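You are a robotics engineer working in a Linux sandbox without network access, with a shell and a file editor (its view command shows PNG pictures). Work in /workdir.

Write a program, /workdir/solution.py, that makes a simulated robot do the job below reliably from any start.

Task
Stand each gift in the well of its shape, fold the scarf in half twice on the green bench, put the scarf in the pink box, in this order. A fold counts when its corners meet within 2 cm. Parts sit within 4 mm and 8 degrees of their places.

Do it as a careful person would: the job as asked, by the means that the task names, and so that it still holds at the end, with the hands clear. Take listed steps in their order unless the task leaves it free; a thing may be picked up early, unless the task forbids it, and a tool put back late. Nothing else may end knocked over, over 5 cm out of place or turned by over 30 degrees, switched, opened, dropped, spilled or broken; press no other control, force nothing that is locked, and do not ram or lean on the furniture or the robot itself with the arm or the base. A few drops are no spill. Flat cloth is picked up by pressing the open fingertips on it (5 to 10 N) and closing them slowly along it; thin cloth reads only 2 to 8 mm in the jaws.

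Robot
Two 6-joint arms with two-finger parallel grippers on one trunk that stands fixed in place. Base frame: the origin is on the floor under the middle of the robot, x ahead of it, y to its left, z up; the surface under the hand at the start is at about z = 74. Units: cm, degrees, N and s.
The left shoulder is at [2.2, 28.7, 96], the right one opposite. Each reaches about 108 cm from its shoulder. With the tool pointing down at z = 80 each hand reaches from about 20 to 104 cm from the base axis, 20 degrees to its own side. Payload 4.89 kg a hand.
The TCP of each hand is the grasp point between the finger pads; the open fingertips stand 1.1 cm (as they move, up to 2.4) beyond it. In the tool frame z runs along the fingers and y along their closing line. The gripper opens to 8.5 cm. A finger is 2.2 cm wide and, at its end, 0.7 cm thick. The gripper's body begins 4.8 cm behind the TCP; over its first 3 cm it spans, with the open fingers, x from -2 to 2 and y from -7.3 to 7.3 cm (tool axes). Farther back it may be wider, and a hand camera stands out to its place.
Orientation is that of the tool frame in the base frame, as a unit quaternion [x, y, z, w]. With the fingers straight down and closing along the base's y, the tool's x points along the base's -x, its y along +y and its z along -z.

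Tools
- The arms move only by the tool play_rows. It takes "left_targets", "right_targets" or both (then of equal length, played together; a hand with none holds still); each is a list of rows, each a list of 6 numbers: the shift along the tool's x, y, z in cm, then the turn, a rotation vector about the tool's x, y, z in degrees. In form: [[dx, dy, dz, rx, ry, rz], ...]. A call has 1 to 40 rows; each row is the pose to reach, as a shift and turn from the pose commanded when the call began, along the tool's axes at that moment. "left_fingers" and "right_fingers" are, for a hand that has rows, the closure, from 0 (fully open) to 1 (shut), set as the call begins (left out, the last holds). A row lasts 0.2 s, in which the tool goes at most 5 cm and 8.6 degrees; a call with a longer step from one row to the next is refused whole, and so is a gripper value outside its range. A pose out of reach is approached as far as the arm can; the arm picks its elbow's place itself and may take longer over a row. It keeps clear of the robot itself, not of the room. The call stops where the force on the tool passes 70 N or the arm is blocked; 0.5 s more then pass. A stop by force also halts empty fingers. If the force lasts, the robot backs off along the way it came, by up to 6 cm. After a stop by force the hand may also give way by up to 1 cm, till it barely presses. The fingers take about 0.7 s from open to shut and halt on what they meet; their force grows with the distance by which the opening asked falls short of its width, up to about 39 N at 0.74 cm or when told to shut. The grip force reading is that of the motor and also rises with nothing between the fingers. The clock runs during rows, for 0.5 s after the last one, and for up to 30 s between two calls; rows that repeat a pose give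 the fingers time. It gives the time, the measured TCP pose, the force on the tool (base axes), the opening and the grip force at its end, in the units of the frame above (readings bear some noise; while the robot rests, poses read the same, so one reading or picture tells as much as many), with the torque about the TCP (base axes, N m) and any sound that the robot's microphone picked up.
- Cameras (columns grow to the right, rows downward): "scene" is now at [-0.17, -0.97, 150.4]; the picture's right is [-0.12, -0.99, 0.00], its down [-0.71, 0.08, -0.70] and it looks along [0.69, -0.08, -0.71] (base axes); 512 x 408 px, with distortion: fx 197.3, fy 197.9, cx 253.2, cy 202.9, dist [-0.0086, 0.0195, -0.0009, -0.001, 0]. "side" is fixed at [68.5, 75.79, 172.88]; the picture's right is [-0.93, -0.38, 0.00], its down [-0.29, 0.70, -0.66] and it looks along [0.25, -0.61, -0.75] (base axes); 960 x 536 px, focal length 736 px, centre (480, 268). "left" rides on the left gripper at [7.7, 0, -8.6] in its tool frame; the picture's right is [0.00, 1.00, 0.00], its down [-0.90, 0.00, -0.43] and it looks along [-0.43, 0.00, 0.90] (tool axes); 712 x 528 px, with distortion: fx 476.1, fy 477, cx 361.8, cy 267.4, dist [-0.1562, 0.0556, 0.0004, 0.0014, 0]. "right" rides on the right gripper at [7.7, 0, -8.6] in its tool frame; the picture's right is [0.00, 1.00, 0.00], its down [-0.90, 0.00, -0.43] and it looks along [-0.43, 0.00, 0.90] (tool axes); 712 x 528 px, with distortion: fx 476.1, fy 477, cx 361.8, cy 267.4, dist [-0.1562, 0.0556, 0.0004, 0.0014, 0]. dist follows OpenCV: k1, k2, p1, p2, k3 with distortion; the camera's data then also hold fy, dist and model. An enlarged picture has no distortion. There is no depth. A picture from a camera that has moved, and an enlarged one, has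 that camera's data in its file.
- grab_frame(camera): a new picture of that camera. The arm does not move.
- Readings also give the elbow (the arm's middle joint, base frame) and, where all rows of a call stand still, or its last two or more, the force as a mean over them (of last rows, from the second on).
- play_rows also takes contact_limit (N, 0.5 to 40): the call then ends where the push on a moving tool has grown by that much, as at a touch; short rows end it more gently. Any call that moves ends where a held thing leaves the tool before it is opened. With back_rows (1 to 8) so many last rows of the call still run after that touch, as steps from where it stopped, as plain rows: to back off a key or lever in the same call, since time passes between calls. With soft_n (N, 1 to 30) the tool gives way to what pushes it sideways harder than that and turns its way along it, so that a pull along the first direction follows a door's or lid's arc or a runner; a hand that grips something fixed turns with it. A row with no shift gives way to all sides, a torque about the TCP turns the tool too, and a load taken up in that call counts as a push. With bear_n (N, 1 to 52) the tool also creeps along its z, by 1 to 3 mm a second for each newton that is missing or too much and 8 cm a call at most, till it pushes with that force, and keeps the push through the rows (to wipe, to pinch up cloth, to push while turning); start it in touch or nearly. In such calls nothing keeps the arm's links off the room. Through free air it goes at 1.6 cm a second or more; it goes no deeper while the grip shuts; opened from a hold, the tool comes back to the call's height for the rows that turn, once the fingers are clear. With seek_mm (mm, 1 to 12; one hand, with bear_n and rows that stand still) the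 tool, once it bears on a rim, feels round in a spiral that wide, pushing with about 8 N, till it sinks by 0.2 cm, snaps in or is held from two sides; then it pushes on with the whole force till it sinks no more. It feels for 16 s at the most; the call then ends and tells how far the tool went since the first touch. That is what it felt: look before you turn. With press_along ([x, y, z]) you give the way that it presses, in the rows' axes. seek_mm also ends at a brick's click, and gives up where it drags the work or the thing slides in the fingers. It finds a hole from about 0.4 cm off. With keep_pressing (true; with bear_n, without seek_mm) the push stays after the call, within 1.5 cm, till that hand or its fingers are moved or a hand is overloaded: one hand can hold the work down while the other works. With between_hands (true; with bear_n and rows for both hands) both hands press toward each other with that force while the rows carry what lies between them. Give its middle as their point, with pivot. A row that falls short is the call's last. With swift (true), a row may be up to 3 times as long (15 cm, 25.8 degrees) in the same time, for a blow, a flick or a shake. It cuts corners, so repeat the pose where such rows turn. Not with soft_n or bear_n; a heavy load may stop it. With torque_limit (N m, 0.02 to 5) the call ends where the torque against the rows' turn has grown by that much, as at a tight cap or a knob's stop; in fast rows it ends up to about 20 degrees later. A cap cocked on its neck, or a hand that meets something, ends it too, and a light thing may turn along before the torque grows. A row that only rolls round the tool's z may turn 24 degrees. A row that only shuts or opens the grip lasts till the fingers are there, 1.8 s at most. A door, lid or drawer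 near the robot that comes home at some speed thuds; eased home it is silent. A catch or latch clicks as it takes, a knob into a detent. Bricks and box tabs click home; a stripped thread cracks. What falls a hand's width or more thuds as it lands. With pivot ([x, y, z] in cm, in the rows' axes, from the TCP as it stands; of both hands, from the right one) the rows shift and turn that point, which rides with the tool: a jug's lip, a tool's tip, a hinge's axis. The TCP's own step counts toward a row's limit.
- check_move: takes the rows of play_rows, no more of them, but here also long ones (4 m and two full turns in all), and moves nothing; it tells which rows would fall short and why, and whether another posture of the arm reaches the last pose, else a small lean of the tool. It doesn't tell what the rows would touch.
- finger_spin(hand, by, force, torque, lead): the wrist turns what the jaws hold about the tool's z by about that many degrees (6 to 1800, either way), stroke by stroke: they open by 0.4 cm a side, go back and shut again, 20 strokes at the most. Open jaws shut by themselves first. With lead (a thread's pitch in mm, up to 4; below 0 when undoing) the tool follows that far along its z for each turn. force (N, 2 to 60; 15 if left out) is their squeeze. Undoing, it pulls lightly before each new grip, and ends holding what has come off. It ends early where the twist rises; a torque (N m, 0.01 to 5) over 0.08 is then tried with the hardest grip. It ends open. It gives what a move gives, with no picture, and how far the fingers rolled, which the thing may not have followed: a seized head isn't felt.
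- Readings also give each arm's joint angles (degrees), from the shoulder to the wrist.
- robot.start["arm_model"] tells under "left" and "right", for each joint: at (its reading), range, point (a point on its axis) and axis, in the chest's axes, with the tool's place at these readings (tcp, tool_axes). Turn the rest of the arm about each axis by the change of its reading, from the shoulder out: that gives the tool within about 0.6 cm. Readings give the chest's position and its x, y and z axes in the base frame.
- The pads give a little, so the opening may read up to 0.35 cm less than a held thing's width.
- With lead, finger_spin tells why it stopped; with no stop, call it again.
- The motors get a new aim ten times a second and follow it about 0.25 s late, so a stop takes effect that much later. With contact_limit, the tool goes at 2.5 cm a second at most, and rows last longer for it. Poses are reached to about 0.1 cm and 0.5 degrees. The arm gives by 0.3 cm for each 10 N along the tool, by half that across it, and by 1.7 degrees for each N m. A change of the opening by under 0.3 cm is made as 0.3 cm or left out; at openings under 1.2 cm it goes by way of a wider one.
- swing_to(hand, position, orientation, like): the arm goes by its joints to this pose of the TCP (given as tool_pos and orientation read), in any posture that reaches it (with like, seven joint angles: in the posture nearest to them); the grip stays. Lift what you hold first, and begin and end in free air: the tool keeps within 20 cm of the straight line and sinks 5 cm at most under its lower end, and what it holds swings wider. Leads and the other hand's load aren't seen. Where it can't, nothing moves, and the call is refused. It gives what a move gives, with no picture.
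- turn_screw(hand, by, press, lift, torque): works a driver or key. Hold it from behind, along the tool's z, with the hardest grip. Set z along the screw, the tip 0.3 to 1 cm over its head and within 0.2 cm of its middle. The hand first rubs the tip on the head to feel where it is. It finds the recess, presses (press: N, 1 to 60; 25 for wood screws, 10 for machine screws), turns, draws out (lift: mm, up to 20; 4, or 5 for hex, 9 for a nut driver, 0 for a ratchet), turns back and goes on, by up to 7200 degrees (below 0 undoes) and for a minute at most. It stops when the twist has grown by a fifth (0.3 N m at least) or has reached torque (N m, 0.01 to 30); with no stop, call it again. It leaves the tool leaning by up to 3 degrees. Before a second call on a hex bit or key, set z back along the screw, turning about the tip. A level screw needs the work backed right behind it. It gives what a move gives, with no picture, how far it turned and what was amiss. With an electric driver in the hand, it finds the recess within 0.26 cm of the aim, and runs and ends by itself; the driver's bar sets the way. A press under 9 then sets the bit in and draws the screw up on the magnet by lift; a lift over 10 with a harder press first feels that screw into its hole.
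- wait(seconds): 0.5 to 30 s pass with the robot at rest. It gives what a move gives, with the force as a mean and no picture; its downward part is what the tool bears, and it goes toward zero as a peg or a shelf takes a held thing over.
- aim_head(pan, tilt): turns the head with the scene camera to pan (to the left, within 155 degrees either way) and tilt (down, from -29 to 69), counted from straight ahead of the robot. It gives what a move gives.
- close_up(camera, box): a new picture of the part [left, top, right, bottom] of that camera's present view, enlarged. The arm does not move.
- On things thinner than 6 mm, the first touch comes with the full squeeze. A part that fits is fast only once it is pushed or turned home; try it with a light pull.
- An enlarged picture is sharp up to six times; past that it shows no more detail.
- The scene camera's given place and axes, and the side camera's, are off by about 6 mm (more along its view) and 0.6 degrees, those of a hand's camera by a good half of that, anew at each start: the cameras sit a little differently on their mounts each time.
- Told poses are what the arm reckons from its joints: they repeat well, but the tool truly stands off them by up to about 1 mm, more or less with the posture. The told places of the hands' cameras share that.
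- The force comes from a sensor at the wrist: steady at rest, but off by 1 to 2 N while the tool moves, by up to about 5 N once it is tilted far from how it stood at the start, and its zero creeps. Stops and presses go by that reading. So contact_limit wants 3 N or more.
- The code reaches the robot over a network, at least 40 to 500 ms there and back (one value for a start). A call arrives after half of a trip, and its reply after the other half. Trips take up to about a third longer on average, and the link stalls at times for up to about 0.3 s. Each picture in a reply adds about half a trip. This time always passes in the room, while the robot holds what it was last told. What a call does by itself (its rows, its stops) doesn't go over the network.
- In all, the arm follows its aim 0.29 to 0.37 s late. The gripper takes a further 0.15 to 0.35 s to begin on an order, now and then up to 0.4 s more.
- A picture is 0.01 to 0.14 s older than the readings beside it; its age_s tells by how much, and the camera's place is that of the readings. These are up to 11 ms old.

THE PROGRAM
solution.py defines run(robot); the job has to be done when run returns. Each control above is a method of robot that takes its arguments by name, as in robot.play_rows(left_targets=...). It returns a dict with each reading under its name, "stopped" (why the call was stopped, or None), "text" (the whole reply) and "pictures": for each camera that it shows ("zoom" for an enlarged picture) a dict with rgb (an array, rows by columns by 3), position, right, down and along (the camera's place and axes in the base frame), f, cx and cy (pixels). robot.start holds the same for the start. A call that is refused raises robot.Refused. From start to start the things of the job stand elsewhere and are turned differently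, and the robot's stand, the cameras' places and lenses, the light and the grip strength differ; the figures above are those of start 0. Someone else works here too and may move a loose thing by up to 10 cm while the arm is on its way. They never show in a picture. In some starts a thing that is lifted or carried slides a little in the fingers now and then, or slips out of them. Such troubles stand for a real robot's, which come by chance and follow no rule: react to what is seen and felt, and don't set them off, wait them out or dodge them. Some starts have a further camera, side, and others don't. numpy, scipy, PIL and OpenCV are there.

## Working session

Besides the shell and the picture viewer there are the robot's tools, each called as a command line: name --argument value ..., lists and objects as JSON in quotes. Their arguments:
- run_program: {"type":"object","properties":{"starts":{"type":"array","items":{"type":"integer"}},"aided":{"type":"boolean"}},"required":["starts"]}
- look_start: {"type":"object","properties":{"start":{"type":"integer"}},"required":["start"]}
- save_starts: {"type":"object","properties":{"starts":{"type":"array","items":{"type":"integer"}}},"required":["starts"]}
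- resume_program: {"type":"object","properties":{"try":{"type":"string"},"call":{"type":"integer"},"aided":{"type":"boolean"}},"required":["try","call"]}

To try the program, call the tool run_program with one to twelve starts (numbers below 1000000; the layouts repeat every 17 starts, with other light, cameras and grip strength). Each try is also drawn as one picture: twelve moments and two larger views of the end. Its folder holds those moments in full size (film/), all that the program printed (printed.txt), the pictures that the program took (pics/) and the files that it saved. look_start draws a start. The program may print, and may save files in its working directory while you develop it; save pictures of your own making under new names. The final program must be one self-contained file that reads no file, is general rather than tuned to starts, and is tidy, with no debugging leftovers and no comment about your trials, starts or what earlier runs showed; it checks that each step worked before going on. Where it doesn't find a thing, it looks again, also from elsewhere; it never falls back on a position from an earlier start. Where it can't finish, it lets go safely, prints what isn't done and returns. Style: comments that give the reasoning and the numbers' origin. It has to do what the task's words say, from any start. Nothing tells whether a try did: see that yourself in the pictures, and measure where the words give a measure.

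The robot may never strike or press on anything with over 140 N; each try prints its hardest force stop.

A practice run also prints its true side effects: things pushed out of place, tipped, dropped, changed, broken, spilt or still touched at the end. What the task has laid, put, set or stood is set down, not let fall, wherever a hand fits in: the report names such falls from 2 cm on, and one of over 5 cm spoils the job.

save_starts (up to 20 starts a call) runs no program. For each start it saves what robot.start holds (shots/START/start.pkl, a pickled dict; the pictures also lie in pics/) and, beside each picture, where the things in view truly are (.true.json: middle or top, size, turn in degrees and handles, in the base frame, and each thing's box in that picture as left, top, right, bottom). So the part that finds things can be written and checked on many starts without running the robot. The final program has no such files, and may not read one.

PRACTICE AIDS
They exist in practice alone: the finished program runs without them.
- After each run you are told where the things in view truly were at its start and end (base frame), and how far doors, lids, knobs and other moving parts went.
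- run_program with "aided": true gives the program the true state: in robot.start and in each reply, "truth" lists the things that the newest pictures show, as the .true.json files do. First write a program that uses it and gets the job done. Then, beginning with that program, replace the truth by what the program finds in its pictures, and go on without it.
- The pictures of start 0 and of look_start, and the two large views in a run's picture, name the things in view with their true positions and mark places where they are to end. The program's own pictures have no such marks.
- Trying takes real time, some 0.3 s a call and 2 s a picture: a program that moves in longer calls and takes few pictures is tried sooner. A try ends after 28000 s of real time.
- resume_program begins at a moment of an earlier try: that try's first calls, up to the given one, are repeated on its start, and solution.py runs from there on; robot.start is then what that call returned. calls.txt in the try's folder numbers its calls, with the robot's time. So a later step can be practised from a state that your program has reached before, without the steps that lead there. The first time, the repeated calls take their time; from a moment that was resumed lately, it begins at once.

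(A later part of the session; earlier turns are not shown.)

```bash
cd /workdir && ls src dev && wc -l src/*.py && cat src/f_scarf.py
```

```text
dev:
base.py
boxtrack.py
build.sh
cl.py
corner.py
counter
data.py
drops.py
e1.py
e10.py
e11.py
e12.py
e13.py
e14.py
e2.py
e3.py
e4.py
e5.py
e6.py
e7.py
e8.py
e9.py
ends.py
f_scarf_twostage.py
final.sh
final_v1.py
final_v2.py
g1.py
g10.py
g11.py
g12.py
g13.py
g14.py
g15.py
g16.py
g17.py
g18.py
g19.py
g2.py
g20.py
g21.py
g22.py
g23.py
g24.py
g25.py
g3.py
g4.py
g5.py
g6.py
g7.py
g8.py
g9.py
hook.py
lib.py
m1.py
m2.py
mont.py
pm.py
q
refit.py
replay.py
s1.py
s2.py
s3.py
s4.py
s5.py
s6.py
s7.py
s8.py
shear.py
shear2.py
show.sh
src_before_final
src_v3
stage.py
sum2.py
sum3.py
sum4.py
summ.py
t1.py
t10.py
t2.py
t3.py
t4.py
t5.py
t6.py
t7.py
t8.py
t9.py
v1.py
v2.py

src:
a_core.py
b_box.py
c2_stray.py
c_gifts.py
d_station.py
e_place.py
f_scarf.py
g_run.py
  284 src/a_core.py
   91 src/b_box.py
   75 src/c2_stray.py
  125 src/c_gifts.py
  144 src/d_station.py
  378 src/e_place.py
  334 src/f_scarf.py
   27 src/g_run.py
 1458 total


# ---------------------------------------------------------------- steps 2 and 3: the scarf
# A pinch from above gathers the cloth and crumples its corners. So the hem to be lifted is first slid out over the
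# bench's front edge, where the jaws can take it flat, by its two faces.
# Poses are in the bench's frame: its origin is on that edge, x leads in over the bench, y to the left.

BOTH = ("left", "right")
SCARF = 36.0            # its side, measured in pictures
OVERHANG = 2.4          # so much of it stands out over the edge; it droops by 0.7 cm then, and hangs down from 4 cm on
WORK_Y = 22.5           # turned about its middle, the folded scarf sweeps 20 cm round it and has to clear the box
PRESS = 8.0             # on cloth that is slid, all hands together: over the reading's 2 N of error, yet light, as the
                        # bench's drag under a harder pressing fingertip crumples the lower layer
CELL = 0.15             # of the plan views


class Piece:
    """The scarf as it lies: the smallest rectangle round it, and its two near corners."""

    def __init__(self, points):
        (x, y), sides, angle = cv2.minAreaRect(points[:, :2].astype(np.float32))
        sides = np.add(sides, CELL)             # the points are the middles of cells
        self.depth, self.width = sides if abs(wrap(angle, 180)) < 45 else sides[::-1]
        self.pose = Pose([x, y, 0], turn("z", wrap(angle, 90)))
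        # Ripples bend the hems, so each corner is taken from the 4 cm of hem on either side of it.
        local = self.pose.inv().apply(points)
        self.corners = {}
        for hand, side in SIDE.items():
            inward = np.c_[local[:, 0] + self.depth / 2, self.width / 2 - side * local[:, 1]]
            x, y = (np.median([inward[np.abs(inward[:, 1 - axis] - at) < 0.3, axis].min(initial=9)
                               for at in (1.8, 2.6, 3.4)]) for axis in (0, 1))
            self.corners[hand] = self.pose.apply([x - CELL / 2 - self.depth / 2, side * (self.width / 2 - y + CELL / 2), 0])
        across = self.corners["left"] - self.corners["right"]
        self.hem = Pose(self.corners["right"] + across / 2, turn("z", -np.degrees(np.arctan2(across[0], across[1]))))

    def measures(self, depth, width):
        """Corners that miss each other by 2 cm make a fold 1 cm too deep, or 2 cm too wide."""
        return abs(self.depth - depth) < 1.2 and abs(self.width - width) < 2.0


def jaws_ahead(hand, pitch, toe=0.0):
    """One finger over the other, pitched up from straight down; the camera is outside, the tips toed in."""
    return turn("y", -pitch) * turn("x", -SIDE[hand] * toe) * fingers_down(-90 * SIDE[hand])


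def pressing(x, y, yaw, lean=0.0):
    """The open fingertips on the cloth at this place."""
    return tips_at([x, y, 0], fingers_down(yaw, lean), FULL_OPENING)


def largest_patch(mask):
    count, labels, stats, _ = cv2.connectedComponentsWithStats(mask.astype(np.uint8))
    return labels == 1 + stats[1:, cv2.CC_STAT_AREA].argmax() if count > 1 else np.zeros(mask.shape, bool)


def border(grid, inside, shown):
    """The straight line on which `inside` begins, going down the grid's rows: a point and a direction, or None."""
    rows, columns = inside.argmax(0), np.arange(inside.shape[1])
    clear = (rows > 0) & shown[rows - 1, columns]
    if clear.sum() > len(columns) / 2:
        slope, first = theilslopes(rows[clear] - 0.5, columns[clear], method="joint")[:2]
        down, across = grid[1, 0] - grid[0, 0], grid[0, 1] - grid[0, 0]
        if np.median(np.abs(first + slope * columns - rows + 0.5)[clear]) * np.linalg.norm(down) < 0.2:
            return grid[0, 0] + first * down, unit(across + slope * down)
    return None


def frame_on(line, y):
    """The frame with its y axis on this line and its origin at this y."""
    point, way = line
    return Pose(point + way * (y - point[1]) / way[1], turn("z", -np.degrees(np.arctan(way[0] / way[1]))))


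class ScarfFolder:
    def __init__(self, station):
        self.station, self.arms = station, station.arms
        self.frame = self.find_edge()

    # ---- looking

    def plan_tints(self, view, grid):
        """The tints at these points against the bench's, and which of the points the picture shows."""
        pixels = view.project(grid)
        tints = tint(sample(view.tones, pixels)) - self.station.bench_tint(view)
        return cv2.GaussianBlur(tints.astype(np.float32), (0, 0), 1), view.shows(pixels) & (pixels[..., 1] < FINGER_ROW)

    def blue_at(self, view, grid):
        """Which of these points of the bench's frame have the scarf's tint, and which the picture shows."""
        tints, shown = self.plan_tints(view, self.frame.apply(grid.reshape(-1, 3)).reshape(grid.shape))
        return shown & (tints[..., 1] > 0.42), shown        # its border and ground have 0.8, white and pink under 0.3

    def find_edge(self):
        """The bench's frame: on the line where the green ends before the box, abreast of the box's left wall."""
        box = self.station.box
        y = box.apply([0, BOX_SIZE[1] / 2, 0])[1]
        for ahead in (-20, -28, -14):
            place = box.p + [ahead, 8, 0]
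            grid = plan_grid(place + [-5, 0, 0], (12, 16), CELL)
            tints, shown = self.plan_tints(self.station.look_at(place, 36, 0), grid)
            line = border(grid, largest_patch(shown & (np.linalg.norm(tints, axis=-1) < 0.13)), shown)
            if line:
                note("edge", frame_on(line, y).p[0] + CELL / 2, y, line[1][0] / line[1][1])
                return frame_on(line, y)
        raise Trouble("the bench's front edge was not found")

    def far_corner(self, expected):
        """From over the half-made fold: the far right corner, as a frame with its y axis along the far hem."""
        view = self.station.look()
        grids = (plan_grid(expected + [0, 7.5, 0], (4, 6), CELL / 3)[::-1],
                 plan_grid(expected + [-4.5, 0, 0], (2.5, 3.5), CELL / 3).swapaxes(0, 1))
        hem, side = (border(grid, *self.blue_at(view, grid)) for grid in grids)
        note("  far corner", expected, hem and frame_on(hem, expected[1]).p, hem and frame_on(hem, 0).yaw, side and side[0][1] + side[1][1] * (expected[0] - side[0][0]) / side[1][0])
        if not (hem and side):
            return Pose(expected)
        return frame_on(hem, side[0][1] + side[1][1] * (expected[0] - side[0][0]) / side[1][0])

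    def measure(self, near, height=0.1):
        """Looks at the scarf, from more places if need be, till all of its outline has been seen."""
        self.station.park("left")
        grid = plan_grid(np.array([30.0, 10.0, height]), (37.5, 45), CELL)
        box = self.frame.inv() * self.station.box
        known = grid[..., 1] < box.apply([0, INSERT_EDGE - 1, 0])[1]        # the gifts' colours are kept out
        blue = np.zeros(known.shape, bool)
        elsewhere = [np.array([x, y, 0.0]) for x, y in ((15, 25), (40, 25), (10, -10), (45, -10))]
        for _ in range(5):
            view = self.station.look_at(self.frame.apply(near + np.array([5, -5, 0])), 46, 24)
            seen_blue, shown = self.blue_at(view, grid)
            blue |= seen_blue & ~known
            known |= shown
            patch = cv2.morphologyEx(blue.astype(np.uint8), cv2.MORPH_OPEN, np.ones((3, 3)))
            patch = largest_patch(cv2.morphologyEx(patch, cv2.MORPH_CLOSE, np.ones((11, 11))))   # bridges the stripe
            unseen = (cv2.dilate(patch.astype(np.uint8), np.ones((7, 7))) > 0) & ~known
            if patch.sum() * CELL ** 2 < 40:
                near = elsewhere.pop(0) if elsewhere else near
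            elif unseen.any():
                near = np.median(grid[unseen], 0)
            else:
                piece = Piece(grid[patch])
                note("  piece", piece.pose.p[:2], round(piece.pose.yaw, 1), round(piece.depth, 2), round(piece.width, 2), "near", piece.corners["left"][:2], piece.corners["right"][:2], "views", _ + 1)
                peek(self, "true", False)
                return piece
        raise Trouble("the scarf was not found")

    # ---- sliding it over the bench

    def on_bench(self, paths):
        return {hand: [self.frame * pose for pose in path] for hand, path in paths.items()}

    def close_in(self, goals, opening):
        """Brings the hands to these poses, each from its own side, so that the arms keep clear of each other."""
        for hand in sorted(goals, reverse=True):        # the right hand first: it is still over the scarf, looking
            self.station.travel(hand, goals[hand] + [0, 10 * SIDE[hand], 0], opening)
        self.arms.go({hand: [goal] * 2 for hand, goal in goals.items()})

    def hands_off(self, hands=BOTH):
        """Lifts the hands and parts them again. They halt in between, as the cloth may else be swept along."""
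        self.arms.go({hand: [self.arms.pose(hand) + 2 * UP] for hand in hands}, step=1)
        shifts = {hand: ([0, 0, 1.5], [-1, 3 * SIDE[hand], 6], [-3, 10 * SIDE[hand], 9]) for hand in hands}
        self.arms.go({hand: [self.arms.pose(hand) + shift for shift in shifts[hand]] for hand in hands}, step=3)

    def slide(self, grips, way, spread=0.0):
        """Presses the open fingertips on the scarf and takes it along `way`, a list of its poses.

        `grips` are the hands' poses in the scarf's own frame; `spread` moves them apart to draw it smooth.
        """
        self.close_in({hand: self.frame * way[0] * grip + 5 * UP for hand, grip in grips.items()}, FULL_OPENING)
        self.arms.go(self.on_bench({hand: [way[0] * grip + 1.6 * UP] * 2 for hand, grip in grips.items()}), step=3)
        paths = {}
        for hand, grip in grips.items():
            self.arms.touch(hand, 3.0)
            grip = grip.at_height(self.arms.pose(hand).p[2] - self.frame.p[2])
            # The first three rows stand still while the push builds up.
            paths[hand] = [way[0] * grip] * 3 + [pose * (grip + [0, SIDE[hand] * spread, 0]) for pose in way[1:]]
        self.arms.move(self.on_bench(paths), step=1.5, bear_n=PRESS / len(grips))       # the next picture tells how it went
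        note("  slid", None, [(self.arms.now[h + "_wrist_force"], self.arms.pose(h).p - (self.frame * paths[h][-1]).p) for h in paths])
        peek(self, "pressed")
        self.hands_off()

    def line_up(self, piece, grips, spread=0.0):
        """Slides the scarf till its near corners stand out over the edge. Returns how it lies then.

        `grips(outward)` gives the hands' poses from the middle of the near hem.
        """
        goal = Pose([-OVERHANG, WORK_Y, 0])
        for attempt in range(5):
            stands_out = all(abs(corner[0] + OVERHANG) < 0.5 for corner in piece.corners.values())
            if stands_out and abs(piece.hem.p[1] - WORK_Y) < 2 and (attempt or not spread):
                return piece
            self.slide(grips(piece.hem.p[0] > -OVERHANG - 1), [piece.hem, goal], spread)
            piece = self.measure(goal.p + [piece.depth / 2, 0, 0])
        raise Trouble("the scarf could not be lined up with the bench's edge")

    def quarter_turn(self, piece, grips, xs):
        """Turns the piece clockwise till its right side hangs over the edge; its middle passes through `xs` meanwhile."""
        shares = np.linspace(0, 1, 11)          # the cloth ends 0.3 cm behind the fingers
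        xs = np.interp(shares, np.linspace(0, 1, len(xs) + 2), [piece.pose.p[0], *xs, piece.width / 2 - OVERHANG - 0.3])
        ys = np.interp(shares, [0, 0.3], [piece.pose.p[1], WORK_Y])
        self.slide(grips, [Pose([x, y, 0], turn("z", piece.pose.yaw * (1 - share) - 90 * share))
                           for x, y, share in zip(xs, ys, shares)])
        turned = {hand: Pose([piece.width / 2, 0, 0], turn("z", -90)) * grip for hand, grip in grips.items()}
        return self.measure(np.array([piece.width / 2, WORK_Y, 0])), lambda outward: turned

    # ---- lifting it

    def take_hem(self, spots, rotation):
        """Shuts each hand on the overhanging cloth, its fingertips at its (x, y). Tells whether all caught it.

        `rotation(hand, pitch)` is how the hand is turned; at over 56 degrees the left wrist may meet the trunk.
        """
        def at(out, z, pitch=56):
            return {hand: self.frame * tips_at([min(x - out, -0.1), y, z], rotation(hand, pitch))      # short of the edge
                    for hand, (x, y) in spots.items()}

        def through(*stations):
            return {hand: [poses[hand] for poses in stations] for hand in spots}

        self.close_in(at(1, 14, 25), 7.25)
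        self.arms.go(through(at(0.5, 3, 49), at(0.5, 3, 49)))
        # Closing, the lower finger would meet the drooping hem end on and tuck it under. So it first goes below it,
        # close to the bench, and lifts it level; then the hand draws back by as much as that finger still comes forward.
        under, lifted, shut = at(-3, -0.6), at(-0.55, 0.6), at(0, 0.4)
        self.arms.go(through(at(0, -0.6), at(0, -0.6), under, under), step=1.5)
        self.arms.move(through(*[under] * 4), opening=2.5)
        peek(self, "under")
        self.arms.move(through(lifted, lifted), step=0.5)
        peek(self, "lifted")
        self.arms.move(through(*[shut] * 5), opening=0.0)
        note("  hem", [(self.arms.opening(h), self.arms.now[h + "_wrist_force"], self.arms.pose(h).p - shut[h].p) for h in spots])
        peek(self, "gripped")
        if all(0.06 < self.arms.opening(hand) < 1.0 for hand in spots):         # cloth reads 0.15, nothing 0
            return True
        self.arms.set_jaws(spots, 7.25)
        self.arms.go(through(at(0.5, 3, 49), at(1, 14, 25)))
        self.hands_off(spots)
        return False

    def bring_to_grip(self, piece, grips, spread, spots, rotation):
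        """Lines the piece up and takes its hem at `spots(piece)`; where the jaws miss it, looks and tries again."""
        for _ in range(3):
            piece = self.line_up(piece, grips, spread)
            if self.take_hem(spots(piece), rotation):
                return spots(piece)
            piece = self.measure(piece.pose.p)
        raise Trouble("the jaws did not catch the scarf's hem")

    def fold(self, piece, grips, spread, bite, toe, short):
        """Lays the near corners on the far ones.

        `bite` is how much of them goes into the jaws, `short` how far before the far corners the jaws let go.
        """
        def inside_corners(piece):
            return {hand: (x + bite, y - 1.6 * SIDE[hand]) for hand, (x, y, _) in piece.corners.items()}

        spots = self.bring_to_grip(piece, grips, spread, inside_corners, lambda hand, pitch: jaws_ahead(hand, pitch, toe))
        side = spots["right"][1] - 1.6

        def follow(origin, way, step):
            paths = {hand: [origin * tips_at([x, spots[hand][1] - side, z], jaws_ahead(hand, pitch, toe))
                            for x, z, pitch in way] for hand in BOTH}
            self.arms.go(self.on_bench(paths), step=step)

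        # Drawn out taut, the scarf slides toward the robot till its middle lies some 2.3 cm in from the edge.
        out = (-12.5, 6.5, 18)          # x, z and pitch
        follow(Pose([0, side, 0]), [(-3.2, 1.2, 42), out, out], 1.5)
        far = Pose([SCARF - bite - np.hypot(*out[:2]) - 0.25, side, 0])         # the last is its sag
        # The way over leaves the cloth 3 cm of slack, so that the crease lags behind its place till the last stroke.
        top = (2, 13.5, 16)
        follow(far + [-SCARF / 2, 0, 0], [(-13.3, 8, 18), (-9.1, 11.6, 18), (-3.8, 13.5, 18), top, top], 2)
        far = self.far_corner(far.p + 0.1 * UP).at_height(0)
        peek(self, "top", False)
        # Held closer to the bench, the corners would be bent round the fingertips and stay curled. From here the last
        # 4 cm of cloth lean over and lie down flat, as far beyond the fingertips as these are high.
        end = (-short, 3.1, -8)
        follow(far, [(-11.6, 11.7, 5), (-7.6, 9, 0), (-5, 6, -5), (-1 - short, 4.2, -8), end, end], 2)
        peek(self, "over")
        self.arms.move({hand: [self.arms.pose(hand)] * 4 for hand in BOTH}, opening=FULL_OPENING)
        self.hands_off()
        return self.measure(np.array([11, WORK_Y, 0]))

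    # ---- the three steps

    def first_fold(self):
        def grips(outward):         # cloth that is pushed ahead of the fingers ripples, so they hold its leading side
            return {hand: pressing(4.5 if outward else SCARF - 4.5, 11.5 * SIDE[hand], 0) for hand in BOTH}

        piece = self.fold(self.measure(np.array([18.0, 25.0, 0.0])), grips, spread=0.45, bite=1.2, toe=0, short=2.25)
        if not piece.measures(SCARF / 2, SCARF):
            raise Trouble("the corners of the first fold do not meet")
        return piece

    def second_fold(self, piece):
        # Each hand has a fingertip near the open corners, where the lower layer would else lag behind and pucker.
        ends = {"left": pressing(3.3, 11, -45), "right": pressing(2.2, -14, 90)}
        piece, grips = self.quarter_turn(piece, ends, (16.3, 18.4, 18.8, 18.0))
        piece = self.fold(piece, grips, spread=0, bite=1.2, toe=15, short=2.3)
        if not piece.measures(SCARF / 2, SCARF / 2):
            raise Trouble("the corners of the second fold do not meet")
        return piece

    def pack(self, piece):
        """Takes all four layers near their open corner and lays the scarf in the box, far corner first."""
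        # One hand turns it, both fingertips along the open side; flattening the creases would push the top layer out.
        piece, grips = self.quarter_turn(piece, {"right": pressing(1.2, -3.5, 90)}, (11.8, 10.6, 9.0))
        note("TURNED", self.arms.now["clock"], REC.n)
        self.station.follow_box()
        start = self.bring_to_grip(piece, grips, 0, lambda piece: {"right": (-0.3, piece.corners["right"][1] + 3.2)},
                                   lambda hand, pitch: jaws_ahead("left", pitch))["right"]
        start = np.array([*start, 0.4])

        # Hanging from there, the scarf runs away from the fingers at 32 degrees to its side. It is bent about the
        # level line across that way, so that it neither twists nor fans out.
        def hung(point, bend, yaw=0):
            bent = Rotation.from_rotvec(bend * heading(32 + 90), degrees=True) * jaws_ahead("left", 90)
            return tips_at(point, turn("z", yaw) * bent)

        lift = [hung(start + along * heading(32) + up * UP, bend)
                for along, up, bend in ((0.5, 4, 40), (4.5, 12, 70), (7, 19, 85), (7, 24, 85))]
        self.arms.go(self.on_bench({"right": lift}), step=2)
        peek(self, "hang")
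        box, end = self.station.box, COMPARTMENT + [5.1, -5.7, 0]
        lay = [box * hung(end + along * heading(32 + 90) + up * UP, bend, 90)
               for along, up, bend in ((28, 24, 85), (26, 20, 85), (19, 16, 80), (12, 10, 75), (5, 5.2, 70))]
        last = [box * tips_at(end + shift, turn("z", 90) * jaws_ahead("left", pitch))
                for shift, pitch in (([0, 0, 2.4], 22), ([0, -1.5, 6], 20), ([0, -2, 14], 10))]
        self.arms.go({"right": lay[:2]}, step=2.5, swing=6)
        self.arms.go({"right": lay[2:] + last[:1]}, step=1.5)
        peek(self, "laid")
        self.arms.move({"right": last[:1] * 4}, opening=5)
        self.arms.go({"right": last[1:]}, step=2)
        piece = self.measure(self.frame.inv().apply(box.apply(COMPARTMENT)), BOX_FLOOR + 0.3)
        outline = (box.inv() * self.frame * piece.pose).apply(along_outline(rectangle(piece.depth, piece.width), 0, 2)[0])
        note("  in box", np.abs(outline - COMPARTMENT).max(0))
        if np.abs(outline - COMPARTMENT).max() > BOX_SIZE[0] / 2 or not piece.measures(SCARF / 2, SCARF / 2):
            raise Trouble("the scarf does not lie folded inside the box")
```

```bash
cd /workdir && ls runs | tail -40 && cat dev/sum4.py && python3 dev/sum4.py 085 && cat runs/085_*3012*/printed.txt | head -60
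```

```text
081_start3018
081_start3019
081_start3020
082_start4012
082_start4013
082_start4014
082_start4015
082_start4016
082_start4017
082_start4018
082_start4019
082_start4020
082_start4021
082_start4022
082_start4023
083_start1735
083_start1773
083_start2042
083_start2044
083_start2047
083_start3009
083_start3010
083_start3012
083_start3020
083_start4016
083_start4017
083_start4020
084_start4017
085_start1735
085_start1773
085_start2042
085_start2044
085_start2047
085_start3009
085_start3010
085_start3012
085_start3020
085_start4016
085_start4017
085_start4020
import glob,re,sys,numpy as np
np.set_printoptions(precision=1,suppress=True,linewidth=200,sign=' ')
for r in sorted(sum([glob.glob(f'/workdir/runs/{a}_*') for a in sys.argv[1:]],[])):
    try: T=open(r+'/log.txt').read()
    except: continue
    if 'DONE' not in T or 'FOLD 2' not in T: continue
    pre=re.findall(r'piece \[.*?\] (\S+) (\S+) (\S+) near',T[:T.index('FOLD 2')])[-1]
    T=T[T.index('FOLD 2'):]; D={}
    for m in re.finditer(r'\s+(\w+) (\[\[.*\]\]) d (\[.*\])',T): D[m[1]]=(np.array(eval(m[2])),max(eval(m[3])))
    if 'under' not in D: continue
    p=re.findall(r'piece \[.*?\] (\S+) (\S+) (\S+) near \[ *(\S+) .*?\] \[ *(\S+) ',T)[:-1]
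    print(r[-13:],pre[0],pre[2],'|',len(p),p[-1][0],p[-1][1],p[-1][3],p[-1][4],'x',D['under'][0][:,0],'zg',D['gripped'][0][:,2],*[D[k][1] for k in ('under','gripped','hang','true')])
085_start1735 -4.9 18.13 | 1 0.7 18.46 -2.51 -2.6 x [-1.8 -2.2 -2.6 -2.5] zg [ 1.3  1.6  1.8  1.7] 1.4 1.4 1.4 1.6
085_start1773 -0.6 18.37 | 1 0.0 18.45 -2.62 -2.47 x [-2.1 -2.  -2.4 -2.6] zg [ 1.4  1.5  1.7  1.6] 1.2 1.1 1.0 1.1
085_start2042 -3.6 18.64 | 1 1.4 18.92 -2.67 -2.12 x [-1.6 -1.8 -2.1 -1.9] zg [ 1.3  1.5  2.4  0.7] 0.6 1.8 1.9 2.0
085_start2044 -1.2 18.65 | 1 0.0 18.6 -2.32 -2.47 x [-1.6 -2.2 -2.1 -2.5] zg [ 1.2  1.7  1.6  1.7] 1.3 1.2 1.2 1.2
085_start2047 -2.9 18.53 | 1 1.7 18.64 -2.25 -2.41 x [-2.  -1.9 -2.2 -2.5] zg [ 1.4  1.4  1.8  1.7] 1.0 1.0 1.1 1.1
085_start3009 -3.4 18.24 | 1 0.0 18.6 -2.47 -2.47 x [-1.4 -1.5 -2.3 -2.4] zg [ 1.1  1.2  1.8  1.6] 1.3 1.2 1.2 1.4
085_start3010 0.0 18.3 | 1 1.2 18.62 -2.68 -2.43 x [-2.  -2.  -2.4 -2.2] zg [ 1.5  1.6  1.9  1.6] 0.7 0.6 0.7 0.8
085_start3020 -0.7 18.49 | 1 0.0 18.75 -2.62 -2.32 x [-2.  -1.9 -2.3 -2.3] zg [ 1.5  1.4  1.8  1.6] 0.9 0.8 1.0 0.6
085_start4016 -1.2 18.39 | 1 0.0 18.75 -2.77 -2.47 x [-1.8 -1.9 -2.4 -2.2] zg [ 1.4  1.6  2.   1.6] 1.1 1.0 1.0 0.8
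085_start4017 -3.9 18.18 | 1 0.0 18.45 -2.47 -2.32 x [-1.4 -1.9 -2.4 -2.3] zg [ 1.4  1.6  2.   1.8] 1.3 1.3 1.3 1.3
085_start4020 -4.0 18.19 | 1 1.9 18.5 -2.42 -2.25 x [-2.  -1.9 -2.1 -2.5] zg [ 1.4  1.5  2.2  1.7] 0.9 1.0 0.9 1.0
```

```bash
cd /workdir && cat src/g_run.py src/d_station.py && cat dev/g24.py dev/final.sh dev/build.sh
```

```text
# ---------------------------------------------------------------- the job

def run(robot):
    station = Station(robot)
    to_do = ["standing the gifts in their wells", "the first fold", "the second fold", "putting the scarf in the box"]
    try:
        station.survey()
        GiftPlacer(station).run()
        to_do.pop(0)
        folder = ScarfFolder(station)
        piece = folder.first_fold()
        note("FOLD 1", station.arms.now["clock"], REC.n)
        to_do.pop(0)
        piece = folder.second_fold(piece)
        note("FOLD 2", station.arms.now["clock"], REC.n)
        to_do.pop(0)
        folder.pack(piece)
        note("DONE", station.arms.now["clock"], REC.n)
    except (Trouble, robot.Refused) as trouble:
        note("TROUBLE", trouble, REC.n)
        print(f"Not done: {', '.join(to_do)}. Reason: {trouble}.")
    try:
        station.clear_hands()
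    except (Trouble, robot.Refused) as trouble:
        print(f"The hands could not be parked: {trouble}.")


# ---------------------------------------------------------------- the bench

class Station:
    """The robot at its bench. All measuring is done with the right hand's camera, calibrated on the box."""

    def __init__(self, robot):
        self.robot, self.arms = robot, Arms(robot)
        self.camera_in_hand = self.arms.pose("right").inv() * View(robot.start["pictures"]["right"]).told
        self.mount = np.zeros(6)
        self.level = 74.0           # the bench's height as told, until it has been touched
        self.box = None

    def look(self):
        return View(self.robot.grab_frame(camera="right")["pictures"]["right"], self.mount)

    def hand_in(self, view):
        """The right hand's pose at the moment of this picture."""
        return view.told * self.camera_in_hand.inv()

    def travel(self, hand, goal, opening=None):
        """Takes an empty hand there, over the tops of all things: the tallest stands 7.6 cm high, in its well."""
        here = self.arms.pose(hand)
        safe = self.level + 8.6 + tip_length(0)
        if here.p[2] < safe - 0.3:
            self.arms.go({hand: [here.at_height(safe)] * 2}, step=3)
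        self.arms.go({hand: [goal.at_height(max(goal.p[2], safe))] + [goal] * 3}, opening=opening)

    def look_at(self, point, height, slant):
        """A picture with this point in its middle; where the arm is too short, from nearer its shoulder."""
        inward = np.sign(-42 - point[1])        # the right arm stands at y = -42
        for more, aside in ((0, 0), (8, 0), (8, 8), (16, 8), (16, 16), (24, 16), (32, 20)):
            slopes = np.tan(np.radians([min(slant + more, 55), aside]))
            pose = camera_at(point + height * np.array([-slopes[0], inward * slopes[1], 1]), 0, min(slant + more, 55))
            if self.arms.reaches("right", [pose]):
                self.travel("right", pose, FULL_OPENING)
                return self.look()
        raise Trouble(f"there is no view of {np.round(point)}")

    def look_round(self, point):
        """Pictures of this point from near, from the left, the front and the right."""
        views = []
        for yaw in (-65, 0, 65):
            for less in (0, 15, 30):        # the nearer to the front, the less the arm has to stretch
                way = yaw - np.sign(yaw) * less
                pose = camera_at(point + 24 * UP - (11 + less / 5) * heading(way), way, 32 + less / 3)
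                if self.arms.reaches("right", [pose]):
                    self.travel("right", pose, FULL_OPENING)
                    views.append(self.look())
                    break
        if len(views) < 2:
            raise Trouble(f"there are no near views of {np.round(point)}")
        return views

    def park(self, hand):
        self.travel(hand, Pose([48, 48 * SIDE[hand], self.level + 28], fingers_down()), FULL_OPENING)

    def clear_hands(self):
        """Lays down on the bench what the hands still hold, and parks them."""
        holding = [hand for hand in SIDE if self.arms.grips_gift(hand) or self.arms.opening(hand) < 1.0]
        if holding:
            inner = self.box.p[0] - 19          # the bench begins 26 cm before the box's middle
            over = {hand: self.arms.pose(hand) + [max(0, inner - self.arms.pose(hand).p[0]), 0, 2] for hand in holding}
            self.arms.move({hand: [pose] for hand, pose in over.items()}, step=1.5)
            down = {hand: [pose.at_height(self.level + 3.5)] for hand, pose in over.items()}
            self.arms.move(down, step=0.5, contact_limit=4)
            self.arms.set_jaws(holding, FULL_OPENING)
        for hand in SIDE:
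            self.park(hand)

    def sight_box(self, near):
        """Finds the box to a few millimetres with the hand's camera. Returns it and how well it matches."""
        for _ in range(2):          # once more if it is well off the picture's middle
            view = self.look_at(near.p + [5, 0, 0], 46, 24)         # from here the fingers hide none of it
            box, match = match_box(view, near.p, (14, 14), 0.4, near.yaw + np.arange(-24, 25, 2))
            note("  sight", box.p, round(box.yaw), round(match, 2))
            if np.linalg.norm(box.p - near.p) < 5:
                break
            near = box
        return box, match

    def find_box(self):
        """Spots the box with the head's camera and confirms it with the hand's; else looks round, the hands parked."""
        picture, sightings = self.robot.start["pictures"]["scene"], []
        self.park("left")
        for pan in (-10, -35, 15, None):
            box, match = match_box(View(picture), [85, 0, self.level], (45, 60), 1.0, range(0, 360, 8))
            note("  spot", box.p, round(box.yaw), round(match, 2))
            if match > 0.5:
                with contextlib.suppress(Trouble):
                    sightings.append(self.sight_box(box))
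            # In full view it matches by 0.8 or more; mistaken by a quarter or half turn, by 0.7 at most.
            box, match = max(sightings, key=lambda sighting: sighting[1], default=(None, 0))
            if match > (0.55 if pan is None else 0.75):
                return box
            if pan is not None:
                self.park("right")
                self.robot.aim_head(pan=pan, tilt=45)
                picture = self.robot.grab_frame(camera="scene")["pictures"]["scene"]
        raise Trouble("the pink box was not found")

    def survey(self):
        """Feels for the bench's height, then fits the box and the camera's mount to views of the wells from four places."""
        box = self.find_box()
        pictures = [self.look_at(box.apply([-3, -6, 0]), 36, 8).picture]
        self.travel("right", tips_at(box.apply(COMPARTMENT + [-5, 0, 1.5]), fingers_down(), FULL_OPENING))
        self.arms.touch("right", 3.5)
        self.level = self.arms.pose("right").p[2] - tip_length(FULL_OPENING) - BOX_FLOOR
        box = box.at_height(self.level)
        for yaw, place in ((90, [-1, -15.5, 15]), (0, [-5, -12, 15]), (-90, [-4, -8.5, 15])):
            self.travel("right", Pose(box.apply(place), fingers_down(yaw)))
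            pictures.append(self.look().picture)
        self.box, self.mount, found = fit_wells(pictures, box, self.mount, list(WELLS), calibrate=True)
        note("cal", self.box.p, self.box.yaw, self.mount, found, self.level)
        if found < 0.5:
            raise Trouble("the wells were not made out")

    def fit_box(self, near):
        """Fits the box anew to near views of its wells, which it returns. With gifts in them 0.6 of the rims show."""
        views = self.look_round(near.apply(INSERT))
        box, _, found = fit_wells([view.picture for view in views], near, self.mount, list(WELLS))
        corners = along_outline(rectangle(BOX_SIZE[0], 12.0) + INSERT[:2], 0, 6)[0]
        note("  refit", box.p - self.box.p, round(box.yaw - self.box.yaw, 2), round(found, 2))
        if found > 0.3 and np.abs(box.apply(corners) - self.box.apply(corners)).max() > 0.1:      # the fit's own scatter
            self.box = box
        return views

    def follow_box(self):
        """The box is light: someone may have moved it, or a gift that slid down in the jaws may have brushed it."""
        box, match = self.sight_box(self.box)
        self.fit_box(box if match > 0.55 else self.box)

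    def ground(self, points):
        """The height of the bench, the box's floor or the insert's top under these points."""
        local = self.box.inv().apply(points)
        inside = (np.abs(local[..., :2]) < np.array(BOX_SIZE) / 2).all(-1)
        return self.level + inside * np.where(local[..., 1] < INSERT_EDGE, INSERT_TOP, BOX_FLOOR)

    def bench_tint(self, view):
        """The bench's tint in this picture: the commonest one among the greenish."""
        tints = tint(view.tones[:FINGER_ROW:4, ::4]).reshape(-1, 2)
        green = tints[tints.sum(1) <= np.percentile(tints.sum(1), 30)]
        return np.median(green, 0)
def run(robot):
    R=Rec(robot); S=Station(R); R.job=S; S.survey()
    try:
        F=ScarfFolder(S); p=F.first_fold(); note('FOLD 1',R.n); p=F.second_fold(p); note('FOLD 2',R.n); F.pack(p); note('DONE',R.n)
    except Trouble as e: note('TROUBLE',e,R.n); R.grab_frame(camera='scene')
cd /workdir; cat src/a_core.py src/b_box.py src/c_gifts.py src/c2_stray.py src/d_station.py src/e_place.py src/f_scarf.py src/g_run.py | grep -vE '^\s*(note|peek)\(' > solution.py
python3 -c "import ast;ast.parse(open('solution.py').read())"; grep -nE 'note\(|peek\(|REC|err\(|truth|open\(' solution.py; (python3 -m pyflakes solution.py 2>/dev/null); wc solution.py; md5sum solution.py; date
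cd /workdir; cat src/a_core.py src/b_box.py src/c_gifts.py src/c2_stray.py src/d_station.py src/e_place.py src/f_scarf.py src/g_run.py dev/hook.py dev/$1.py > solution.py; python3 -c "import ast;ast.parse(open('solution.py').read())"; date
```

```bash
cd /workdir && ls runs/085_start3012 && cat runs/085_start3012/log.txt | cut -c1-220 | head -70; echo; python3 dev/sum4.py 064 083 075 076 077 078 079 080 081 2>/dev/null
```

```text
calls.txt
film
film.png
log.txt
p000.pkl
p001.pkl
p002.pkl
p003.pkl
p004.pkl
p005.pkl
p006.pkl
p007.pkl
p008.pkl
p009.pkl
p010.pkl
p011.pkl
p012.pkl
p013.pkl
p014.pkl
p015.pkl
p016.pkl
p017.pkl
p018.pkl
p019.pkl
p020.pkl
p021.pkl
p022.pkl
p023.pkl
p024.pkl
pics
printed.txt
solution.py
  spot [ 88. -33.  74.] 0 0.84
  sight [ 89.2 -33.   74. ] 0 0.85
cal [ 88.95 -33.48  73.98] 0.1860807408581702 [-0.35  0.02 -0.16 -0.04  0.13  0.27] 0.9872881355932204 73.98
edge 62.60010176467249 -15.13428416272826 0.0
  piece [29.33 26.06] 6.3 36.96 35.43 near [ 9.09 41.4 ] [12.91  6.53] views 3
     true [[9.2, 41.5, 0.0], [12.9, 6.5, 0.0], [48.8, 10.3, 0.0], [45.0, 45.5, 0.0]] d [35.2, 50.4, 36.0, 36.1, 50.5, 35.4] top 1.5
  slid None [([1.9, -0.3, 4.5], array([ 0.11,  0.06, -0.01])), ([1.8, 0.3, 3.9], array([ 0.06,  0.04, -0.01]))]
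     pressed [[-2.1, 40.6, -0.4], [-2.1, 4.8, -0.4], [33.6, 4.4, 0.0], [33.8, 40.4, 0.0]] d [35.8, 50.8, 35.9, 35.7, 50.6, 36.0] top 0.4
  piece [15.67 22.45] 0.0 36.0 35.85 near [-2.32 40.38] [-1.87  4.53] views 2
     true [[-2.2, 40.5, -0.7], [-2.0, 4.8, -0.9], [33.6, 4.4, 0.0], [33.7, 40.4, 0.0]] d [35.7, 50.8, 35.9, 35.6, 50.4, 36.0] top 0.5
  slid None [([1.0, -1.2, 3.0], array([ 0.02, -0.01, -0.02])), ([1.3, 2.9, 3.4], array([ 0.07,  0.07, -0.03]))]
     pressed [[-2.3, 40.4, -0.2], [-2.5, 5.0, -0.5], [32.7, 4.3, 0.0], [32.8, 40.3, 0.0]] d [35.4, 50.3, 35.1, 35.2, 49.9, 36.0] top 0.3
  piece [15.  22.3] 0.0 34.95 35.85 near [-2.32 40.08] [-1.87  4.53] views 2
     true [[-2.2, 39.9, -1.1], [-2.2, 5.3, -1.6], [32.6, 4.3, 0.0], [32.5, 40.3, 0.0]] d [34.6, 49.8, 34.7, 34.9, 49.3, 36.0] top 0.7
  slid None [([0.0, -3.4, 5.4], array([ 0.06, -0.09, -0.02])), ([1.8, 1.9, 3.7], array([ 0.03,  0.07, -0.02]))]
     pressed [[-2.6, 40.0, -0.3], [-2.7, 5.1, -0.9], [32.1, 4.0, 0.0], [32.5, 40.0, 0.0]] d [34.9, 50.0, 35.1, 34.8, 49.6, 36.0] top 0.8
  piece [14.84 22.18] -0.6 34.69 35.92 near [-2.3  40.25] [-1.74  4.85] views 2
     true [[-2.2, 40.1, -1.1], [-1.9, 5.5, -2.3], [31.9, 3.9, 0.0], [32.5, 40.0, 0.0]] d [34.6, 49.7, 34.7, 33.9, 48.8, 36.1] top 0.9
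  slid None [([1.5, -2.5, 4.8], array([ 0.04, -0.06, -0.02])), ([1.1, 1.8, 2.6], array([0.03, 0.06, 0.  ]))]
     pressed [[-2.5, 40.3, -0.5], [-1.6, 5.8, -2.8], [31.3, 3.5, 0.0], [32.4, 39.5, 0.0]] d [34.6, 50.0, 34.9, 33.1, 48.0, 36.0] top 0.7
  piece [14.38 22.02] -1.7 34.7 35.93 near [-2.4  40.46] [-0.88  5.43] views 2
     true [[-2.3, 40.3, -1.2], [-0.9, 5.9, -2.9], [31.1, 3.5, 0.0], [32.3, 39.4, 0.0]] d [34.5, 49.7, 34.6, 32.2, 47.3, 35.9] top 0.9
  slid None [([1.5, 0.6, 5.1], array([ 0.03, -0.02, -0.01])), ([1.7, 2.7, 3.9], array([ 0.08,  0.08, -0.02]))]
     pressed [[-2.6, 40.2, -0.6], [-1.3, 5.4, -2.5], [29.6, 2.0, 0.0], [32.1, 37.9, 0.0]] d [34.9, 50.0, 34.8, 31.2, 46.7, 36.0] top 1.7
  piece [13.86 21.02] -3.5 33.87 35.95 near [-1.88 39.95] [-1.33  5.13] views 2
     true [[-2.0, 39.8, -2.1], [-0.5, 5.6, -3.2], [29.5, 2.0, 0.0], [32.0, 37.9, 0.0]] d [34.3, 49.2, 34.1, 30.4, 45.9, 36.0] top 0.9
TROUBLE the scarf could not be lined up with the bench's edge 125

064_start2040 -2.1 18.18 | 1 1.0 18.42 -2.54 -2.28 x [-1.8 -1.8 -2.3 -2.2] zg [ 1.1  1.3  1.8  1.1] 0.8 0.8 0.9 0.6
064_start2042 -4.1 18.07 | 1 0.0 18.3 -2.47 -2.32 x [-1.3 -2.4 -2.4 -2.4] zg [ 1.   1.6  1.8  1.6] 1.6 1.5 1.4 1.7
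064_start2044 -4.6 18.14 | 1 -1.3 18.3 -2.27 -2.56 x [-1.5 -2.7 -2.9 -2.5] zg [ 1.3  2.   2.2  1.7] 1.5 1.5 1.6 1.6
064_start2046 -1.8 18.41 | 1 1.6 18.76 -2.83 -2.24 x [-1.5 -1.8 -2.3 -2.1] zg [ 1.2  2.1  2.2  1.1] 0.9 1.4 2.4 1.0
064_start2047 -3.3 18.31 | 2 0.0 18.45 -2.47 -2.32 x [-1.8 -2.2 -2.6 -2.2] zg [ 1.5  1.8  2.2  1.7] 1.1 1.3 1.3 1.2
064_start2048 -1.2 18.52 | 1 0.0 18.75 -2.62 -2.32 x [-1.6 -1.5 -2.1 -2.1] zg [ 1.7  1.6  2.   1.4] 0.9 1.0 1.1 1.0
064_start2050 -1.3 18.39 | 1 1.2 18.77 -2.67 -2.28 x [-1.8 -1.6 -2.  -2.2] zg [ 1.4  1.4  1.7  1.2] 0.7 0.7 0.7 0.8
064_start2053 -2.9 18.12 | 1 0.0 18.45 -2.47 -2.32 x [-1.9 -1.9 -2.5 -2.3] zg [ 1.5  1.8  2.6  1.4] 0.7 1.3 1.6 0.9
064_start2054 -4.4 18.11 | 1 0.6 18.46 -2.5 -2.45 x [-2.  -2.  -2.5 -2.3] zg [ 1.5  1.6  2.   1.6] 1.0 0.9 1.0 0.9
064_start2056 -2.7 18.36 | 1 1.7 18.62 -2.86 -2.11 x [-1.3 -1.4 -2.4 -1.7] zg [ 1.1  1.2  1.8  0.8] 1.3 1.4 1.6 1.4
081_start1735 -4.1 18.05 | 1 0.7 18.32 -2.51 -2.45 x [-1.6 -1.8 -2.5 -2.4] zg [ 1.2  1.7  2.3  1.6] 1.0 1.3 1.2 1.2
081_start1773 0.0 17.7 | 1 0.0 17.85 -2.77 -2.47 x [-2.4 -1.9 -2.5 -2.4] zg [ 1.7  1.5  1.8  1.7] 1.9 1.9 1.9 2.0
081_start2042 -1.1 18.51 | 1 0.0 18.75 -2.62 -2.47 x [-1.8 -2.2 -2.6 -2.3] zg [ 1.4  1.6  1.9  1. ] 1.1 1.4 1.3 1.1
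081_start2044 -0.8 18.35 | 1 0.0 18.6 -2.62 -2.32 x [-1.9 -2.  -2.5 -2.2] zg [ 1.5  1.6  1.9  1.3] 0.9 0.9 1.1 1.0
081_start2047 -0.9 18.25 | 1 0.8 18.62 -2.51 -2.29 x [-1.9 -1.8 -2.4 -2.3] zg [ 1.4  1.5  2.   1.6] 0.8 0.8 0.7 0.8
081_start3009 -0.7 18.21 | 2 0.6 18.62 -2.64 -2.45 x [-1.9 -1.6 -2.4 -2.5] zg [ 1.3  1.2  1.7  1.6] 1.0 0.9 1.1 1.1
081_start3010 0.0 18.45 | 1 0.0 18.6 -2.47 -2.47 x [-1.7 -2.4 -2.6 -2.4] zg [ 1.5  1.8  2.   1.5] 1.1 1.1 1.5 1.1
081_start3012 -3.4 18.22 | 1 0.0 18.45 -2.62 -2.47 x [-1.3 -2.1 -2.6 -2.2] zg [ 1.1  1.6  1.9  1.5] 1.6 1.7 1.7 1.6
081_start3020 -1.8 18.55 | 1 1.0 18.76 -2.67 -2.14 x [-1.6 -1.5 -2.3 -2. ] zg [ 1.3  1.3  1.9  1.5] 1.0 1.1 1.1 1.2
083_start1735 -3.6 17.78 | 1 -0.7 17.93 -2.45 -2.51 x [-1.9 -2.7 -2.6 -2.6] zg [ 1.4  1.8  1.9  1.7] 1.2 1.2 1.2 1.2
083_start1773 -0.6 18.46 | 1 -0.7 18.62 -2.6 -2.21 x [-1.5 -2.3 -2.9 -1.9] zg [ 1.2  1.8  2.3  1.2] 1.5 1.7 2.0 1.6
083_start2042 -3.6 18.56 | 1 0.0 18.9 -2.47 -2.32 x [-1.5 -2.  -2.4 -2. ] zg [ 1.3  1.6  1.9  1.1] 1.2 1.2 1.3 1.3
083_start2044 -2.4 18.71 | 1 1.3 18.56 -2.69 -1.97 x [-1.3 -2.  -2.7 -1.8] zg [ 1.2  1.5  2.1  0.9] 1.9 1.9 2.0 2.1
083_start2047 -6.0 18.55 | 1 1.6 18.58 -2.55 -1.96 x [-0.9 -1.7 -2.  -1.8] zg [ 1.2  1.6  2.4  1.5] 1.2 1.5 1.4 1.2
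083_start3009 -4.0 18.23 | 1 0.0 18.45 -2.62 -2.47 x [-1.2 -2.1 -2.2 -2.3] zg [ 1.   1.5  1.8  1.5] 1.5 1.6 1.5 1.5
083_start3010 -2.6 18.75 | 2 0.0 18.9 -2.77 -2.32 x [-1.9 -2.2 -3.  -2.2] zg [ 1.5  1.8  2.2  1. ] 2.2 2.2 2.3 2.3
083_start3012 -5.3 18.27 | 1 1.9 18.33 -2.87 -2.55 x [-1.5 -2.  -2.6 -2.1] zg [ 1.2  1.5  2.   1.6] 1.3 1.3 1.4 1.1
083_start3020 -1.0 18.13 | 1 0.7 18.37 -2.81 -2.44 x [-2.1 -2.2 -2.5 -2.3] zg [ 1.5  1.6  1.9  1.6] 1.0 0.9 0.9 0.7
083_start4016 -2.6 18.69 | 2 0.0 18.6 -2.47 -2.47 x [-1.5 -2.3 -3.2 -2. ] zg [ 0.9  1.8  2.3  1.1] 2.6 2.6 2.4 2.4
083_start4017 -1.7 18.25 | 1 0.0 18.45 -2.47 -2.77 x [-1.7 -2.3 -3.3 -2.2] zg [ 1.4  1.8  2.5  1.4] 2.9 3.0 3.0 3.0
083_start4020 -5.2 18.33 | 1 0.0 18.45 -2.18 -2.02 x [-1.6 -2.1 -2.2 -2.1] zg [ 1.2  1.6  2.   1.3] 0.7 0.9 1.6 0.8
```

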